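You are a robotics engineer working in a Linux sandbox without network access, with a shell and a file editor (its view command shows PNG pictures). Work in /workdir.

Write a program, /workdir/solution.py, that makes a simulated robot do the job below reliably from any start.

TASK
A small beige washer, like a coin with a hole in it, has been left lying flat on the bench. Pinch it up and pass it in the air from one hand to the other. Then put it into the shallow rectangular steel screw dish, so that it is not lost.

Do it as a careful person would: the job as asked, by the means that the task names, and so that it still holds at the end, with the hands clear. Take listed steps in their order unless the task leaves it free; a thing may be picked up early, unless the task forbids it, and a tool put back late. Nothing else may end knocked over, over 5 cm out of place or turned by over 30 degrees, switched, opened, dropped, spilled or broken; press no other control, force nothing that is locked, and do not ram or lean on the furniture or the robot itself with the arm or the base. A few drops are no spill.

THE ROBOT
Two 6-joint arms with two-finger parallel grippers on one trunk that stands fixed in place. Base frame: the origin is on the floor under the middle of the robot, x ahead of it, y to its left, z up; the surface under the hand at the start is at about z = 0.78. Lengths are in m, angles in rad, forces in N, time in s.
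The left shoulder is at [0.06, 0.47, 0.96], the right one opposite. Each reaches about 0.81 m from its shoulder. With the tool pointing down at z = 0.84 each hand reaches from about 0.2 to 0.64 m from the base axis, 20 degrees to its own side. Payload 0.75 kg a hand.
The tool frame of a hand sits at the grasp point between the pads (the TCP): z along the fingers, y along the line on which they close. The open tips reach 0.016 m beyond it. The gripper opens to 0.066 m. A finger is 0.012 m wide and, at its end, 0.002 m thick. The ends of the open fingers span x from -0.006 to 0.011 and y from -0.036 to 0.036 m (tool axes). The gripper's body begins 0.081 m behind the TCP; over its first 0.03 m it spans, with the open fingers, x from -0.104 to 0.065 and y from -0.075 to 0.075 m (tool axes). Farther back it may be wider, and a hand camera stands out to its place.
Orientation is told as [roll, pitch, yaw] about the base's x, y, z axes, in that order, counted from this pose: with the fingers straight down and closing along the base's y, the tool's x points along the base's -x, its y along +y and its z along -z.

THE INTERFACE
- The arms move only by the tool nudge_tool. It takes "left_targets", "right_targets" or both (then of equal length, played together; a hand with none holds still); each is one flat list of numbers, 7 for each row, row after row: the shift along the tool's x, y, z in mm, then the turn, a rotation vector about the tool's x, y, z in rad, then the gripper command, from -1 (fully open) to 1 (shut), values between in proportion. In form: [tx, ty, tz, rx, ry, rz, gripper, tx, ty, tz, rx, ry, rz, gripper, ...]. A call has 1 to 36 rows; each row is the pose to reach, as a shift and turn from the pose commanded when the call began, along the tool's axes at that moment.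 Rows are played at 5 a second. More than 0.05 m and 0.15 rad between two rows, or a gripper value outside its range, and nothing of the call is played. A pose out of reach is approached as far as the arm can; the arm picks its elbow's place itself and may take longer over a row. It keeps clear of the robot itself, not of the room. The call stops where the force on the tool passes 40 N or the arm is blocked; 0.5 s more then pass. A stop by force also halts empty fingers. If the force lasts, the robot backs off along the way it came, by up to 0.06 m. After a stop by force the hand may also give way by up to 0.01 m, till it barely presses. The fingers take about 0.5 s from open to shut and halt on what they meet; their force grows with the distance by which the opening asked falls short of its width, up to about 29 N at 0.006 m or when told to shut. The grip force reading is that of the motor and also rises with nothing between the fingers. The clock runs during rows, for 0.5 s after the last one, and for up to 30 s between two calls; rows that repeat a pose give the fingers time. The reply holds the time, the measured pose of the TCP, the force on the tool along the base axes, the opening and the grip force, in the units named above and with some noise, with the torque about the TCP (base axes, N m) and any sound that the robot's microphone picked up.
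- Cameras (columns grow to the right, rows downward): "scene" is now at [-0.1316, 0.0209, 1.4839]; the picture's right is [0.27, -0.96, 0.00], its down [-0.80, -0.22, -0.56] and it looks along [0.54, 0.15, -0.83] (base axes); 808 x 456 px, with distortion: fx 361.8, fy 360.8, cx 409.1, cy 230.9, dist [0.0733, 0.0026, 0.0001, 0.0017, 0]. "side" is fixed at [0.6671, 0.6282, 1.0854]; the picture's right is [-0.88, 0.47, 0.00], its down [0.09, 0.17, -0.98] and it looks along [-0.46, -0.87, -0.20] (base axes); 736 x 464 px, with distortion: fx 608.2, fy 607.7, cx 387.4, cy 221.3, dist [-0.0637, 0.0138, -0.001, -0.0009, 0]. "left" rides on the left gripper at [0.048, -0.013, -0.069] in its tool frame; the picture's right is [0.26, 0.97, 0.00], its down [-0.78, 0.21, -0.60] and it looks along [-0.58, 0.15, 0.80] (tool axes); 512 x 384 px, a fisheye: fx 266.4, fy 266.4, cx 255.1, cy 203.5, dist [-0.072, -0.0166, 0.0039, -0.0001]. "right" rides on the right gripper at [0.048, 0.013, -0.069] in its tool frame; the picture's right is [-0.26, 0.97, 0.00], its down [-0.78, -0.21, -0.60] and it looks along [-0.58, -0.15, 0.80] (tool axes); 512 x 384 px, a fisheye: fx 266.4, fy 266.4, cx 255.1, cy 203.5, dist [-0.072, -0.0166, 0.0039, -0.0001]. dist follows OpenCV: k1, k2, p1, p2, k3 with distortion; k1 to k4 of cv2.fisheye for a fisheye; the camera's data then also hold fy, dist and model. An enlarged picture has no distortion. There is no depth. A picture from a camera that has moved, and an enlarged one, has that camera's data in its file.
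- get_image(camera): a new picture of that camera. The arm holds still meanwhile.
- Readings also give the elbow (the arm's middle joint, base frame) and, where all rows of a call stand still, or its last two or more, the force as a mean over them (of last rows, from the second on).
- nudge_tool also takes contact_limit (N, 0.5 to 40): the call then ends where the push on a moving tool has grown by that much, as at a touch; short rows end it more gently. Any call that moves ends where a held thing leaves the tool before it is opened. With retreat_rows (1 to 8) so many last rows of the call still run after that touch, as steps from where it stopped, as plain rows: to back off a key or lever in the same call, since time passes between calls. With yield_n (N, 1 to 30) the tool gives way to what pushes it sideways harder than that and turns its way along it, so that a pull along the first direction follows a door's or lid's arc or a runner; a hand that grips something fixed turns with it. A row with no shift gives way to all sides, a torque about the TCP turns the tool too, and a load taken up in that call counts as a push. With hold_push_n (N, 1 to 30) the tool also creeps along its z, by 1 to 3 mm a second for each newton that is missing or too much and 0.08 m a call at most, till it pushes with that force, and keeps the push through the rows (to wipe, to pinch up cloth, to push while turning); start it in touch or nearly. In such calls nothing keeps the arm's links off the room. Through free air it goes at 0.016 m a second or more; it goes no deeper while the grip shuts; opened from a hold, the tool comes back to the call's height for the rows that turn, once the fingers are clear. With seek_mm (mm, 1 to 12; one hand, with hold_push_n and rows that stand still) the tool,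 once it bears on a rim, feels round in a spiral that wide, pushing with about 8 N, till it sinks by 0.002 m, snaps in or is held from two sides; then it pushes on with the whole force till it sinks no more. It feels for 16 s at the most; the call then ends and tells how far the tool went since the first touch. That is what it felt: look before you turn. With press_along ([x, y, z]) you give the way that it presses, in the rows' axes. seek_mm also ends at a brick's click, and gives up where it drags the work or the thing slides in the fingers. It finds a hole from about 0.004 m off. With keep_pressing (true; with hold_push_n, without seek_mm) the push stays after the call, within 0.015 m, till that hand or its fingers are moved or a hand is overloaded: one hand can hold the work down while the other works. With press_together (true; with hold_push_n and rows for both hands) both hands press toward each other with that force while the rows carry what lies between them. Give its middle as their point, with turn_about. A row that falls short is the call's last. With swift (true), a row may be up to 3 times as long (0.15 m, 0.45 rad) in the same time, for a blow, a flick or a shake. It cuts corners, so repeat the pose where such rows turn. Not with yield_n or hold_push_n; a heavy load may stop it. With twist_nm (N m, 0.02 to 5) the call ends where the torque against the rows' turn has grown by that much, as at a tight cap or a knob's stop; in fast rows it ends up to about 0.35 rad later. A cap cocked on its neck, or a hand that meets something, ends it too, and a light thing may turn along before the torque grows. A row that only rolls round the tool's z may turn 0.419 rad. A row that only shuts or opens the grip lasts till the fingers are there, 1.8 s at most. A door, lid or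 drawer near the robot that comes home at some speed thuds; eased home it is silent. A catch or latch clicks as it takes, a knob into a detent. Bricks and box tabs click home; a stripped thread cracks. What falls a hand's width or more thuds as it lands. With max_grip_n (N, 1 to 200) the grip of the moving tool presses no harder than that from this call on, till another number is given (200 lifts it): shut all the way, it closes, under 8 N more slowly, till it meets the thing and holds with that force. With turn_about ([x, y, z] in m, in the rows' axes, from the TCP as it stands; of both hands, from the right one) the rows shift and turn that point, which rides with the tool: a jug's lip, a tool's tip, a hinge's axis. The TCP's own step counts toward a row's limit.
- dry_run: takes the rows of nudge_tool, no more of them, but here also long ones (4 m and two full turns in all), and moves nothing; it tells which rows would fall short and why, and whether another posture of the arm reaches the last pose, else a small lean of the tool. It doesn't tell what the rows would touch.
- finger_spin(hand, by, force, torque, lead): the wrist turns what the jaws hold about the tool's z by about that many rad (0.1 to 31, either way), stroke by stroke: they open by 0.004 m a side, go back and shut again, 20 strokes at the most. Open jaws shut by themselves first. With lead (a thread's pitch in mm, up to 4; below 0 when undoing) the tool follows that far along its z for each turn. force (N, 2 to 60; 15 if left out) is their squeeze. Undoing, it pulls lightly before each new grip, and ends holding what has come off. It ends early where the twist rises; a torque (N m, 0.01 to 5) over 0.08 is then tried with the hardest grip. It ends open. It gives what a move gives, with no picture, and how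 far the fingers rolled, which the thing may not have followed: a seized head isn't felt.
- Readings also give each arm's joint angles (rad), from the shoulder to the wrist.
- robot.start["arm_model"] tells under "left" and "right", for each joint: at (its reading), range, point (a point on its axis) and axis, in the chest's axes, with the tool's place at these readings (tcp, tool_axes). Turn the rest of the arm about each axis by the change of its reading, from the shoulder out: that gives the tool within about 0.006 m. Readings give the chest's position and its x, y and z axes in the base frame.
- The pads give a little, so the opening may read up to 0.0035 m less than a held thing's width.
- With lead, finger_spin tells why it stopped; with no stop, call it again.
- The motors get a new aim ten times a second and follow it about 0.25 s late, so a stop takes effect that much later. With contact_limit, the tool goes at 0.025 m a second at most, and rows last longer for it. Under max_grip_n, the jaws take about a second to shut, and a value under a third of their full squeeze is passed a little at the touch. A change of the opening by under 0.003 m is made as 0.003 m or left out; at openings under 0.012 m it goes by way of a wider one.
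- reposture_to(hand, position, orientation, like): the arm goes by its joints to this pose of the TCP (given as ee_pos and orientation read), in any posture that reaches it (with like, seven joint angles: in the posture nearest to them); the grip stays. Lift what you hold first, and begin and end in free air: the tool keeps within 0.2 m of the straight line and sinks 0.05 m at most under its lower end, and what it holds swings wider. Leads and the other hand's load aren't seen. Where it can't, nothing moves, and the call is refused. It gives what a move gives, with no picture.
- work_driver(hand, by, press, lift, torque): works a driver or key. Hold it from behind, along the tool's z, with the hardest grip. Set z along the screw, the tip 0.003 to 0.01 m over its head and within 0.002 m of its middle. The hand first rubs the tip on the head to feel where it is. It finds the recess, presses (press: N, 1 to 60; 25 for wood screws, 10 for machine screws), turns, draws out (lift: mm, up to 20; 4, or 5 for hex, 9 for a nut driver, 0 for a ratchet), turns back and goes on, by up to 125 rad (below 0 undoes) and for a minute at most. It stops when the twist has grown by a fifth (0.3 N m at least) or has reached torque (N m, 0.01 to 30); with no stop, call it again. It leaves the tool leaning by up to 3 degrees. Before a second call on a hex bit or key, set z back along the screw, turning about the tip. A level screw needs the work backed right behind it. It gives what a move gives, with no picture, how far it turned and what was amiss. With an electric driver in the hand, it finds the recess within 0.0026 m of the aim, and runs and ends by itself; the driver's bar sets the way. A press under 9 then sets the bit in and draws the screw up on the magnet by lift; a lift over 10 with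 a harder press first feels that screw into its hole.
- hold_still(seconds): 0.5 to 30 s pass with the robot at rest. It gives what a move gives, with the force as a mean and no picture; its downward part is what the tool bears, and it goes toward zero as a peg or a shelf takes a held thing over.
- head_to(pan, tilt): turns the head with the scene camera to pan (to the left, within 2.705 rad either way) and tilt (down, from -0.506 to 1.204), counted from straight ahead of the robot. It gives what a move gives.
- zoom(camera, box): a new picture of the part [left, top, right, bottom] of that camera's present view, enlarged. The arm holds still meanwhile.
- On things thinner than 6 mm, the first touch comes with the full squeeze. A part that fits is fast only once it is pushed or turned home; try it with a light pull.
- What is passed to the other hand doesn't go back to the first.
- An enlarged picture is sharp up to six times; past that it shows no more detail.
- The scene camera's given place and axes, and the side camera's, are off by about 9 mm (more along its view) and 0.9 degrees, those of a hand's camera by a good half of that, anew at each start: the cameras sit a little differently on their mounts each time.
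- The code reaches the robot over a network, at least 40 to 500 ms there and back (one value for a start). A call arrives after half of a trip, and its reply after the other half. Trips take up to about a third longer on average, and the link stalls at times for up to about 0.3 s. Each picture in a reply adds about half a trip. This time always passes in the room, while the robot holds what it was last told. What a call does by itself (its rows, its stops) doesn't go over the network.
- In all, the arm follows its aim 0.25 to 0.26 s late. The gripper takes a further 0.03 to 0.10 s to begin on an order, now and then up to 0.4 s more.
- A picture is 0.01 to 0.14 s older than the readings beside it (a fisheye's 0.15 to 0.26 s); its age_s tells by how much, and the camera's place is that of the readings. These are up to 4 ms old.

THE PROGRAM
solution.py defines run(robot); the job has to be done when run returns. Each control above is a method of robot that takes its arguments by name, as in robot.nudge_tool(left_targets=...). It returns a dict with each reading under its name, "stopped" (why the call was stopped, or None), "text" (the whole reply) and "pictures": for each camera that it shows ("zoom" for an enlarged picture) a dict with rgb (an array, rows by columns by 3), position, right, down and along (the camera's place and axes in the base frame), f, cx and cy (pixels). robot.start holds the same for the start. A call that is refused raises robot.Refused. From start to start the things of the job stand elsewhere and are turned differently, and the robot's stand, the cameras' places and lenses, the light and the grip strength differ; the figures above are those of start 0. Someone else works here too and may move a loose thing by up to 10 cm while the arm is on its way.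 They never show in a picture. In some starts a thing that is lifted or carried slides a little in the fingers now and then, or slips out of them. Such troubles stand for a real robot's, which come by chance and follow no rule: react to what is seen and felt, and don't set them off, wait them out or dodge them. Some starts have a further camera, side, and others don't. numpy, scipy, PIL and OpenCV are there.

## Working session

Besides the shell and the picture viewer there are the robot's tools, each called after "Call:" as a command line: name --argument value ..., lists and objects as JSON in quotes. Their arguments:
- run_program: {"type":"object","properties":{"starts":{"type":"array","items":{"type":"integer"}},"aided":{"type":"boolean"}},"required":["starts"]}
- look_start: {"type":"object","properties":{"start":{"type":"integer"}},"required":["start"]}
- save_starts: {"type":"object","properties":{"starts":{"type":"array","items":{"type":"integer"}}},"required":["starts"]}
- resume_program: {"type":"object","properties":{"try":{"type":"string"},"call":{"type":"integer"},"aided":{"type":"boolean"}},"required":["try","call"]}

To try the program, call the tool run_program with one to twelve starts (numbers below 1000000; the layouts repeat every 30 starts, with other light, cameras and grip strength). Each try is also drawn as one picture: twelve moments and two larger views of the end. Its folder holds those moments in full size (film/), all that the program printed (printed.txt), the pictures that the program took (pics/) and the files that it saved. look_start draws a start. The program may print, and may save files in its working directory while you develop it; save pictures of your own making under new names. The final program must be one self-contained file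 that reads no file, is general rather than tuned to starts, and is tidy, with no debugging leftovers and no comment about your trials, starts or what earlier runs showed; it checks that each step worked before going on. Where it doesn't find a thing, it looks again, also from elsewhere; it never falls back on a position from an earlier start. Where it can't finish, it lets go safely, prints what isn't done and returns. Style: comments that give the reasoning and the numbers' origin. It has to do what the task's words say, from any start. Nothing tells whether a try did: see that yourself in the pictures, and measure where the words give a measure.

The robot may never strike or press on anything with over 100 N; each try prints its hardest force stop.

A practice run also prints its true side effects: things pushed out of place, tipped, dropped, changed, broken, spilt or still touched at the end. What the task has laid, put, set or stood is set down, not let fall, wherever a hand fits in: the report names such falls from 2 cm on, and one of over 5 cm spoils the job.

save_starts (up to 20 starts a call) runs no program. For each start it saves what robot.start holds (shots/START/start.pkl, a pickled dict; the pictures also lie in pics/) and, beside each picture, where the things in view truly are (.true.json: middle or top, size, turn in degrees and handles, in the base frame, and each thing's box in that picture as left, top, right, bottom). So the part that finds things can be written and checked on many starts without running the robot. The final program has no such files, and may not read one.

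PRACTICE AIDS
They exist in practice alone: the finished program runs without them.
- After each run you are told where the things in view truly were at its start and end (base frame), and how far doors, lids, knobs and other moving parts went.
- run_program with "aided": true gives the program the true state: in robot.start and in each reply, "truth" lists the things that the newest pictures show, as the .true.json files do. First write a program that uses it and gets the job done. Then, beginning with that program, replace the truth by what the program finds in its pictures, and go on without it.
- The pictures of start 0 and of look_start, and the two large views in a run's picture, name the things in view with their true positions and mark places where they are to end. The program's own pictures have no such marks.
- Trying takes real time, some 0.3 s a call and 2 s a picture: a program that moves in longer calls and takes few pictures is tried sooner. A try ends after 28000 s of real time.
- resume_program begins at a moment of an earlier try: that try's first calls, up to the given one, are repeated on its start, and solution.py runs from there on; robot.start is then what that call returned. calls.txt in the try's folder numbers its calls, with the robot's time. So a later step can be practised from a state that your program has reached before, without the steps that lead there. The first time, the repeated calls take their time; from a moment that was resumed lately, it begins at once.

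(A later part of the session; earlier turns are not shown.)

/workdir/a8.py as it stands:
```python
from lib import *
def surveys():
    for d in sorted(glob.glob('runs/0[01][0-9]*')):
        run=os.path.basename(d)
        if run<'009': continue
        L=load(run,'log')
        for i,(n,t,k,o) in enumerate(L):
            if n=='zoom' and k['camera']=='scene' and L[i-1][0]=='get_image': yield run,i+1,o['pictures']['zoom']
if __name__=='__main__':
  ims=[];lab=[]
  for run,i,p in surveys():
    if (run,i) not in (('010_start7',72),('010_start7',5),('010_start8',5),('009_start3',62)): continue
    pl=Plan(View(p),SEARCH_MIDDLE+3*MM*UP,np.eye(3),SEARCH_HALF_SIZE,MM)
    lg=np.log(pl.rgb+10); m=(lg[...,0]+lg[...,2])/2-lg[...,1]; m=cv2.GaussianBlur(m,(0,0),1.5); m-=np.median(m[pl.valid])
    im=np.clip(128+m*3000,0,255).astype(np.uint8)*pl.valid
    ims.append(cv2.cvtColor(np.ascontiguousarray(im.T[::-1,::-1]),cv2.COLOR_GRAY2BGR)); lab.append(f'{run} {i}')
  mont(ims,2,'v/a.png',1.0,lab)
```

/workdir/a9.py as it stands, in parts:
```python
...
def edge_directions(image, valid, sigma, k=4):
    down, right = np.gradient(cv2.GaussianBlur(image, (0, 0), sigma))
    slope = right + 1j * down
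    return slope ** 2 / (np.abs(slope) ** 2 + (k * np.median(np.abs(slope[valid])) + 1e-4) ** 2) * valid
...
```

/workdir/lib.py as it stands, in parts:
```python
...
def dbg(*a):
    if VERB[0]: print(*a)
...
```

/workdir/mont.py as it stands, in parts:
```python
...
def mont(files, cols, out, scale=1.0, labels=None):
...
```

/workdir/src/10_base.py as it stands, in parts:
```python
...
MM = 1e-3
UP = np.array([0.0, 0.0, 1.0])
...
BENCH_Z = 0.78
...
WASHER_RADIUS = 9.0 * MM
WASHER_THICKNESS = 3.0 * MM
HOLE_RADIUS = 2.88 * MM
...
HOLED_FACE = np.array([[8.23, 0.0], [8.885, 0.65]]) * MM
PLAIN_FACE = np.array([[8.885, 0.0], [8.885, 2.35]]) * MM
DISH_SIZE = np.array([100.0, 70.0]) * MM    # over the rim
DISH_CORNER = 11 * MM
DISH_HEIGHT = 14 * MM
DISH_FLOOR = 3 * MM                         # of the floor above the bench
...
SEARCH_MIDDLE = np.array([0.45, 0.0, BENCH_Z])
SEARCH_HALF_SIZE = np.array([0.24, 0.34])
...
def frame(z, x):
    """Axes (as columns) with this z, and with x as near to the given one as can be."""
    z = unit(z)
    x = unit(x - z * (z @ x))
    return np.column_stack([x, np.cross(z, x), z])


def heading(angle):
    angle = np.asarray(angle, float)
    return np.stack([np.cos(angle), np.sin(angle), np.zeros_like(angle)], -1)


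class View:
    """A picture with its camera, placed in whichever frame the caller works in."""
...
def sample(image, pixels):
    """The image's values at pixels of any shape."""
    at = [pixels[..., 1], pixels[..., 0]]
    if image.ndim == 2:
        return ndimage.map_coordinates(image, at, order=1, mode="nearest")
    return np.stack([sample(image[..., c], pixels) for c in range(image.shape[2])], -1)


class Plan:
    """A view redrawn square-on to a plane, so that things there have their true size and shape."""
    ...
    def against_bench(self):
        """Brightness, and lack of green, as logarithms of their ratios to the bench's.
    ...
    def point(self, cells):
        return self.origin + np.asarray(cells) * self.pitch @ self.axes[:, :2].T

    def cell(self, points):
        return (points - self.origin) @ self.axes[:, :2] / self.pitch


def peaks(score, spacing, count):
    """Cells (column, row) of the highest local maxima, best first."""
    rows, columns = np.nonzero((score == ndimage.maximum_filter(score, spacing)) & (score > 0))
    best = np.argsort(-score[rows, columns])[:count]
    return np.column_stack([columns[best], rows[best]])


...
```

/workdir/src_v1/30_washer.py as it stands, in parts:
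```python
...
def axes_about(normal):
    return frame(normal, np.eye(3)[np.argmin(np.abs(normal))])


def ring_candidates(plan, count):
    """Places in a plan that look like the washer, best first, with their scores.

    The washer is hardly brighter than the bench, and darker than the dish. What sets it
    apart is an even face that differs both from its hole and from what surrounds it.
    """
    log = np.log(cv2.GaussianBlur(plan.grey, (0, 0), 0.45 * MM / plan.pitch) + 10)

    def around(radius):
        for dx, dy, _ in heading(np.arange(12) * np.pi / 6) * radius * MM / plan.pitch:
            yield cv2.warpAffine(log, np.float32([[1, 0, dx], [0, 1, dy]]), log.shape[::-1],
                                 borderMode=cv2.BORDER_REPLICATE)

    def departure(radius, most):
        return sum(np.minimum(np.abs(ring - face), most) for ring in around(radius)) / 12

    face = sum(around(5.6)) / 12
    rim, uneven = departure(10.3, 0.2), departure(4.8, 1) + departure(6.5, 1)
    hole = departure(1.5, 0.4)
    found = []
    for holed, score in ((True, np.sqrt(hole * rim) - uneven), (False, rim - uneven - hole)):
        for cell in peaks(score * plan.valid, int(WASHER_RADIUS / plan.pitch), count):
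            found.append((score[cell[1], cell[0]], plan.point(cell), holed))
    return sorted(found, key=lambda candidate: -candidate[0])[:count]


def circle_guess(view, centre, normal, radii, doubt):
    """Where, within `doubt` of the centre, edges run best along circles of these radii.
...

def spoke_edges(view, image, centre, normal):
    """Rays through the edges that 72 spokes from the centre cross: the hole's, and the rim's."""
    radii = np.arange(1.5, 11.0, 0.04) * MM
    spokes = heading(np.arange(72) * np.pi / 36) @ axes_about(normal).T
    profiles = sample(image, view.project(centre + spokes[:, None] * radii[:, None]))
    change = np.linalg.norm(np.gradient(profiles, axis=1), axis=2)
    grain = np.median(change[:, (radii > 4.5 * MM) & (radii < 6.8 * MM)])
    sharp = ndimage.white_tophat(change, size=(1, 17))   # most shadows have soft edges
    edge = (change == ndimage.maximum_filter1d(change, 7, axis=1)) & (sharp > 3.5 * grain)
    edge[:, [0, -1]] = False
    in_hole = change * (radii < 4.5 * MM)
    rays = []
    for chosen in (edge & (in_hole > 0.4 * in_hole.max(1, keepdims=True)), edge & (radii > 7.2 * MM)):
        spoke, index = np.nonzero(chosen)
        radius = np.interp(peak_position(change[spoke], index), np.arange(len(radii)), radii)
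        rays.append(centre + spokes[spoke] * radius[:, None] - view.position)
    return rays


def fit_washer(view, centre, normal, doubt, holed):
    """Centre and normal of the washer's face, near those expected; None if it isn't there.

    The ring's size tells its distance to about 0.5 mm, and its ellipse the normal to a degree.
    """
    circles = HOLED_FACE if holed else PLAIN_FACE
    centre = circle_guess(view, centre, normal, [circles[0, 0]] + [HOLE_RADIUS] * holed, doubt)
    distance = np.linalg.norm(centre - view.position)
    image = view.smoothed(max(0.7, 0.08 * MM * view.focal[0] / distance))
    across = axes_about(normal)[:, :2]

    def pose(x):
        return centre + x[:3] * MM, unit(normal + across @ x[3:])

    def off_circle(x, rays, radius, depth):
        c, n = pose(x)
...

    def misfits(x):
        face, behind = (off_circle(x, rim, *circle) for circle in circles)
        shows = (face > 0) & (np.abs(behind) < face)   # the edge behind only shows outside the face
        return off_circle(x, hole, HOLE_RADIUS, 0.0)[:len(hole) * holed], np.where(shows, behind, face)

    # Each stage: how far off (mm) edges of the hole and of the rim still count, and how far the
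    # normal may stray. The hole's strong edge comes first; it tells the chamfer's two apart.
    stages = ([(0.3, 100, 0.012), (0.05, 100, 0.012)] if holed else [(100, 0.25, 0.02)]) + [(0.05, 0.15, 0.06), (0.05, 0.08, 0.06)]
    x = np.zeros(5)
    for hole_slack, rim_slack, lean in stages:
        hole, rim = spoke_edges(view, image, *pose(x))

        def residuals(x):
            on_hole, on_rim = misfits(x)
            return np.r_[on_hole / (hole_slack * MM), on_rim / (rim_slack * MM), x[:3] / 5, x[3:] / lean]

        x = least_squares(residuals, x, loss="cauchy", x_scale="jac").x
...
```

```bash
cd /workdir && python3 - <<'E'
s=open('src/30_washer.py').read()
a=s.index('def ring_candidates'); b=s.index('def spoke_edges')
s=s[:a]+'''def edge_directions(image, valid, sigma, grain):
    """Edges as complex numbers at twice their angle, of length 1 where they exceed `grain` medians.

    Their strength is left out, as the washer is hardly brighter than the bench and shadows cross it.
    """
    down, right = np.gradient(cv2.GaussianBlur(image, (0, 0), sigma))
    slope = right + 1j * down
    return slope ** 2 / (np.abs(slope) ** 2 + (grain * np.median(np.abs(slope[valid])) + 1e-3) ** 2) * valid


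def ring_kernel(radius):
    """Weights along a circle (radius in cells) that add up to 1, and each one's angle."""
    offsets = np.arange(-int(radius) - 3, int(radius) + 4)
    spokes = offsets + 1j * offsets[:, None]
    ring = np.exp(-(np.abs(spokes) - radius) ** 2)
    return ring / ring.sum(), np.angle(spokes)


def roundness(edges, radius):
    """For each cell, the share of a circle round it that edges run along."""
    ring, angle = ring_kernel(radius)
    return fftconvolve(edges, ring * np.exp(-2j * angle), "same").real


def washer_candidates(view):
    """Places on the bench that look like the washer: score, middle of the underside, hole showing.

    The score is about 1 for the plain face and 1.6 for the holed one.
    """
    plan = Plan(view, SEARCH_MIDDLE + WASHER_THICKNESS * UP, np.eye(3), SEARCH_HALF_SIZE, 0.8 * MM)
    brightness, tint = plan.against_bench()
    bright_edges, tint_edges = edge_directions(brightness, plan.valid, 0.7, 4), edge_directions(tint, plan.valid, 1.5, 2)
    rim = 8.6 * MM / plan.pitch   # between the chamfer's two edges
    hole = roundness(bright_edges, HOLE_RADIUS / plan.pitch)
    score = roundness(bright_edges, rim) + roundness(tint_edges, rim) + 0.5 * np.maximum(hole, 0)
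    # Its face has to be beige all round, which rules out knobs, plugs and loops of lead.
    beige = np.exp(-((tint - 0.02) / 0.06) ** 2 - (brightness / 1.2) ** 2) * plan.valid
    score *= fftconvolve(beige, ring_kernel(0.65 * rim)[0], "same")
    return [(score[row, column], plan.point([column, row]) - WASHER_THICKNESS * UP, hole[row, column] > 0.4)
            for column, row in peaks(score, int(2 * rim), 4)]


def circle_guesses(view, centre, normal, radii, doubt):
    """Places within about `doubt` of the centre where edges run along circles of these radii, best first."""
    plan = Plan(view, centre, axes_about(normal), WASHER_RADIUS + 2 * MM + 1.3 * doubt, 0.3 * MM)
    edges = edge_directions(plan.grey, plan.valid, 0.7, 4)
    most = doubt / np.linalg.norm(centre - view.position)
    scales = np.linspace(1 - most, 1 + most, 2 * int(most / 0.025) + 3)
    scores = np.array([sum(roundness(edges, scale * radius / plan.pitch) for radius in radii) for scale in scales])
    dbg('   guess', scores.max() / len(radii))  #dbg
    return [view.position + (plan.point([column, row]) - view.position) / scales[scores[:, row, column].argmax()]
            for column, row in peaks(scores.max(0), int(WASHER_RADIUS / plan.pitch), 2)]


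'''+s[b:]
s=s.replace('''def fit_washer(view, centre, normal, doubt, holed):
    """Centre and normal of the washer's face, near those expected; None if it isn't there.
''','''def fit_washer(view, centre, normal, holed):
    """Centre and normal of the washer's face, from a guess; None if it isn't there.
''')
s=s.replace("    centre = circle_guess(view, centre, normal, [circles[0, 0]] + [HOLE_RADIUS] * holed, doubt)\n","")
s=s.replace('''    stages = ([(0.3, 100, 0.012), (0.05, 100, 0.012)] if holed else [(100, 0.25, 0.02)]) + [(0.05, 0.15, 0.06), (0.05, 0.08, 0.06)]
''','''    stages = [(0.3, 100, 0.012), (0.05, 100, 0.012)] if holed else [(100, 0.25, 0.02)]
    stages += [(0.05, 0.15, 0.06), (0.05, 0.08, 0.06)]
''')
s+='''

def find_washer(view, centre, normal, doubt, holed):
    """Centre and normal of the washer's face, if it's within `doubt` of where it's expected; else None."""
    radii = [HOLED_FACE[0, 0], HOLE_RADIUS] if holed else [PLAIN_FACE[0, 0]]
    fits = (fit_washer(view, guess, normal, holed) for guess in circle_guesses(view, centre, normal, radii, doubt))
    return next((fit for fit in fits if fit and np.linalg.norm(fit[0] - centre) < 2 * doubt + 3 * MM), None)

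'''
open('src/30_washer.py','w').write(s)
E
cat > src/40_dish.py <<'E'

# --------------------------------------------------------------------------
# Seeing the dish and what else stands on the bench
# --------------------------------------------------------------------------

class Dish:
    """Where the dish stands: the middle of its rim, and the heading of its long side."""

    def __init__(self, middle, angle, match=0.0):
        self.middle, self.angle, self.match = middle, angle, match
        self.floor = middle + (DISH_FLOOR - DISH_HEIGHT) * UP

    def outside(self, points):
        """How far points lie outside the rim's outline, seen from above."""
        along = (points - self.middle) @ frame(UP, heading(self.angle))
        beyond = np.abs(along[..., :2]) - (DISH_SIZE / 2 - DISH_CORNER)
        return np.linalg.norm(np.maximum(beyond, 0), axis=-1) + np.minimum(beyond.max(-1), 0) - DISH_CORNER


def match_dish(view, middles, radius, angles):
    """The Dish that matches best at one of these headings, level with one of the middles and near it.

    Its match is the share of its outline that has steel inside and bench outside: 0.6 to 0.9
    in full view, and about 0.45 with the fingers in it.
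    """
    pitch, corner = 1.5 * MM, 66 * MM
    planes = []
    for middle in middles:
        plan = Plan(view, middle, np.eye(3), radius + corner, pitch)
        brightness, tint = plan.against_bench()
        # What is as dark as the fingers, or out of view, counts neither as steel nor as bench.
        planes.append((plan, (np.clip(tint / 0.03, 0, 1) - 0.5) * np.clip(2 * brightness + 2.4, 0, 1) * plan.valid))
    cells = round(corner / pitch)
    offsets = np.arange(-cells, cells + 1) * pitch
    grid = np.stack(np.meshgrid(offsets, offsets, [0.0]), -1)[:, :, 0]
    found = []
    for angle in angles:
        across = Dish(np.zeros(3), angle).outside(grid) / (2 * MM)
        step = -across * np.exp(-across ** 2 / 2)
        inside, outside = np.maximum(step, 0), np.maximum(-step, 0)
        for plan, steel in planes:
            match = fftconvolve(steel, inside / inside.sum() - outside / outside.sum(), "valid")
            row, column = np.unravel_index(match.argmax(), match.shape)
            found.append(Dish(plan.point([column + cells, row + cells]), angle, match[row, column]))
    return max(found, key=lambda dish: dish.match)


def find_dish(view, middle, radius, height_doubt=0.0):
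    """The best match at any heading. Its size in the picture tells its height, where that's in doubt."""
    def rises(most, step):
        return np.arange(-most, most + 1e-6, step)[:, None]

    rough = match_dish(view, middle + rises(height_doubt, 12 * MM) * UP, radius, np.radians(np.arange(0, 180, 6)))
    sight = rough.middle - view.position
    return match_dish(view, rough.middle + rises(height_doubt / 3, 2 * MM) * sight / sight[2], 6 * MM,
                      rough.angle + np.radians(np.arange(-4, 5)))


class Obstacles:
    """What stands on the bench, as the head sees it: low things, and tall ones."""

    LOW, TALL = 16 * MM, 180 * MM   # batteries, leads, pliers and the dish; the fume fan

    def __init__(self, view, dish=None, washer=None):
        self.plan = plan = Plan(view, SEARCH_MIDDLE, np.eye(3), SEARCH_HALF_SIZE, 2 * MM)
        log = np.log(plan.rgb + 10)
        log -= np.median(log[plan.valid], 0)
        brightness = log.mean(-1)
        tint = log - brightness[..., None]
        # Shadows and stains stay within these bounds, and the yellow tape lies flat.
        thing = (np.abs(brightness) > 0.6) | (np.linalg.norm(tint, axis=-1) > 0.13)
        thing &= ~((tint[..., 2] < -0.12) & (np.abs(tint[..., 0] - tint[..., 1]) < -0.7 * tint[..., 2]))
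        # The dark strip before the bench's front edge lies below the top.
        front = int(np.median(ndimage.binary_opening(~thing & plan.valid, iterations=3).argmax(1)))
        thing[:, :front + 4] = False
        thing &= plan.valid
        points = plan.point(np.moveaxis(np.indices(thing.shape)[::-1], 0, -1))
        rim = np.zeros_like(thing)
        if washer is not None:
            thing &= np.linalg.norm((points - washer)[..., :2], axis=-1) > 14 * MM
        if dish is not None:
            thing &= dish.outside(points) > 12 * MM
            rim = np.abs(dish.outside(points) + 2 * MM) < 2 * MM
        # One picture tells no height, so whatever is over 4 cm across counts as tall.
        tall = ndimage.binary_opening(ndimage.binary_closing(thing, iterations=2), np.ones((20, 20)))
        self.masks = thing | rim, tall  #dbg
        self.distances = [ndimage.distance_transform_edt(~mask) * plan.pitch if mask.any() else np.ones(mask.shape)
                          for mask in (thing | rim, tall)]

    def gaps(self, points):
        """Each point's distance from the low things and from the tall ones."""
        cells, height = self.plan.cell(points), points[..., 2] - BENCH_Z
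        return [np.hypot(sample(distance, cells), np.maximum(height - top, 0))
                for distance, top in zip(self.distances, (self.LOW, self.TALL))]

E
cat > t_surv.py <<'E'
from a8 import *
from xlib import truth
ims=[];lab=[]
for run,i,p in surveys():
    if len(sys.argv)>1 and run<sys.argv[1]: continue
    t=time.time(); v=View(p)
    d=find_dish(v,SEARCH_MIDDLE+DISH_HEIGHT*UP,0.26); C=washer_candidates(v)
    print(run,i,'dish %.2f'%d.match,d.middle[:2]*1e3,np.degrees(d.angle).round(),'|',*['%.2f %s %d'%(c[0],c[1][:2]*1e3,c[2]) for c in C[:3]],'%.1fs'%(time.time()-t))
    if i<8:
        ob=Obstacles(v,d,C[0][1]); im=ob.plan.rgb[...,::-1].astype(np.uint8).copy()
        im[ob.masks[0]]=(0,255,0); im[ob.masks[1]]=(0,0,255); im[~ob.plan.valid]//=3
        ims.append(np.ascontiguousarray(im.transpose(1,0,2)[::-1,::-1])); lab.append(run)
mont(ims,4,'v/a.png',1.0,lab)
E
python3 t_surv.py
```

```text
009_start2 5 dish 0.56 [493.5   9. ] 91.0 | 1.12 [384.4  20. ] 1 0.45 [614.8  67.2] 0 0.44 [331.6 307.2] 0 1.1s
009_start3 5 dish 0.68 [493.5   3. ] 90.0 | 1.58 [358.  -61.6] 1 0.60 [618.8  60. ] 0 0.59 [621.2  90.4] 0 0.9s
009_start3 62 dish 0.68 [493.5   1.5] 91.0 | 0.97 [492.4   2.4] 0 0.62 [618.8  60. ] 0 0.55 [475.6  44. ] 0 0.9s
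010_start15 5 dish 0.69 [448.5 -51. ] 89.0 | 1.71 [324.4 -49.6] 1 0.64 [518.8 328.8] 0 0.54 [678.  -22.4] 0 0.6s
010_start15 25 dish 0.73 [448.5 -51. ] 89.0 | 1.82 [246.8 -79.2] 1 0.60 [518.8 328.8] 0 0.53 [576.4  39.2] 0 0.6s
010_start2 5 dish 0.58 [492.   9.] 90.0 | 1.12 [384.4  19.2] 1 0.45 [615.6  68. ] 0 0.44 [331.6 307.2] 0 0.9s
010_start7 5 dish 0.85 [462.  -22.5] 89.0 | 1.81 [387.6 -60.8] 1 0.53 [546.8 -35.2] 0 0.51 [586.  64.] 0 0.9s
010_start7 72 dish 0.86 [421.5 -25.5] 109.0 | 1.60 [379.6 -33.6] 1 0.56 [546. -36.] 0 0.52 [586.  64.] 0 0.9s
010_start7 83 dish 0.86 [423.  -25.5] 109.0 | 1.57 [379.6 -33.6] 1 0.52 [586.  64.] 0 0.51 [546.8 -35.2] 0 0.9s
010_start8 5 dish 0.77 [492.  66.] 91.0 | 1.58 [400.4  80. ] 1 0.56 [618.8 124.8] 0 0.51 [530.  28.] 1 1.0s
010_start8 27 dish 0.78 [492.  66.] 91.0 | 1.52 [432.4 128. ] 1 0.59 [619.6 125.6] 0 0.51 [651.6 -60.8] 0 0.9s
```

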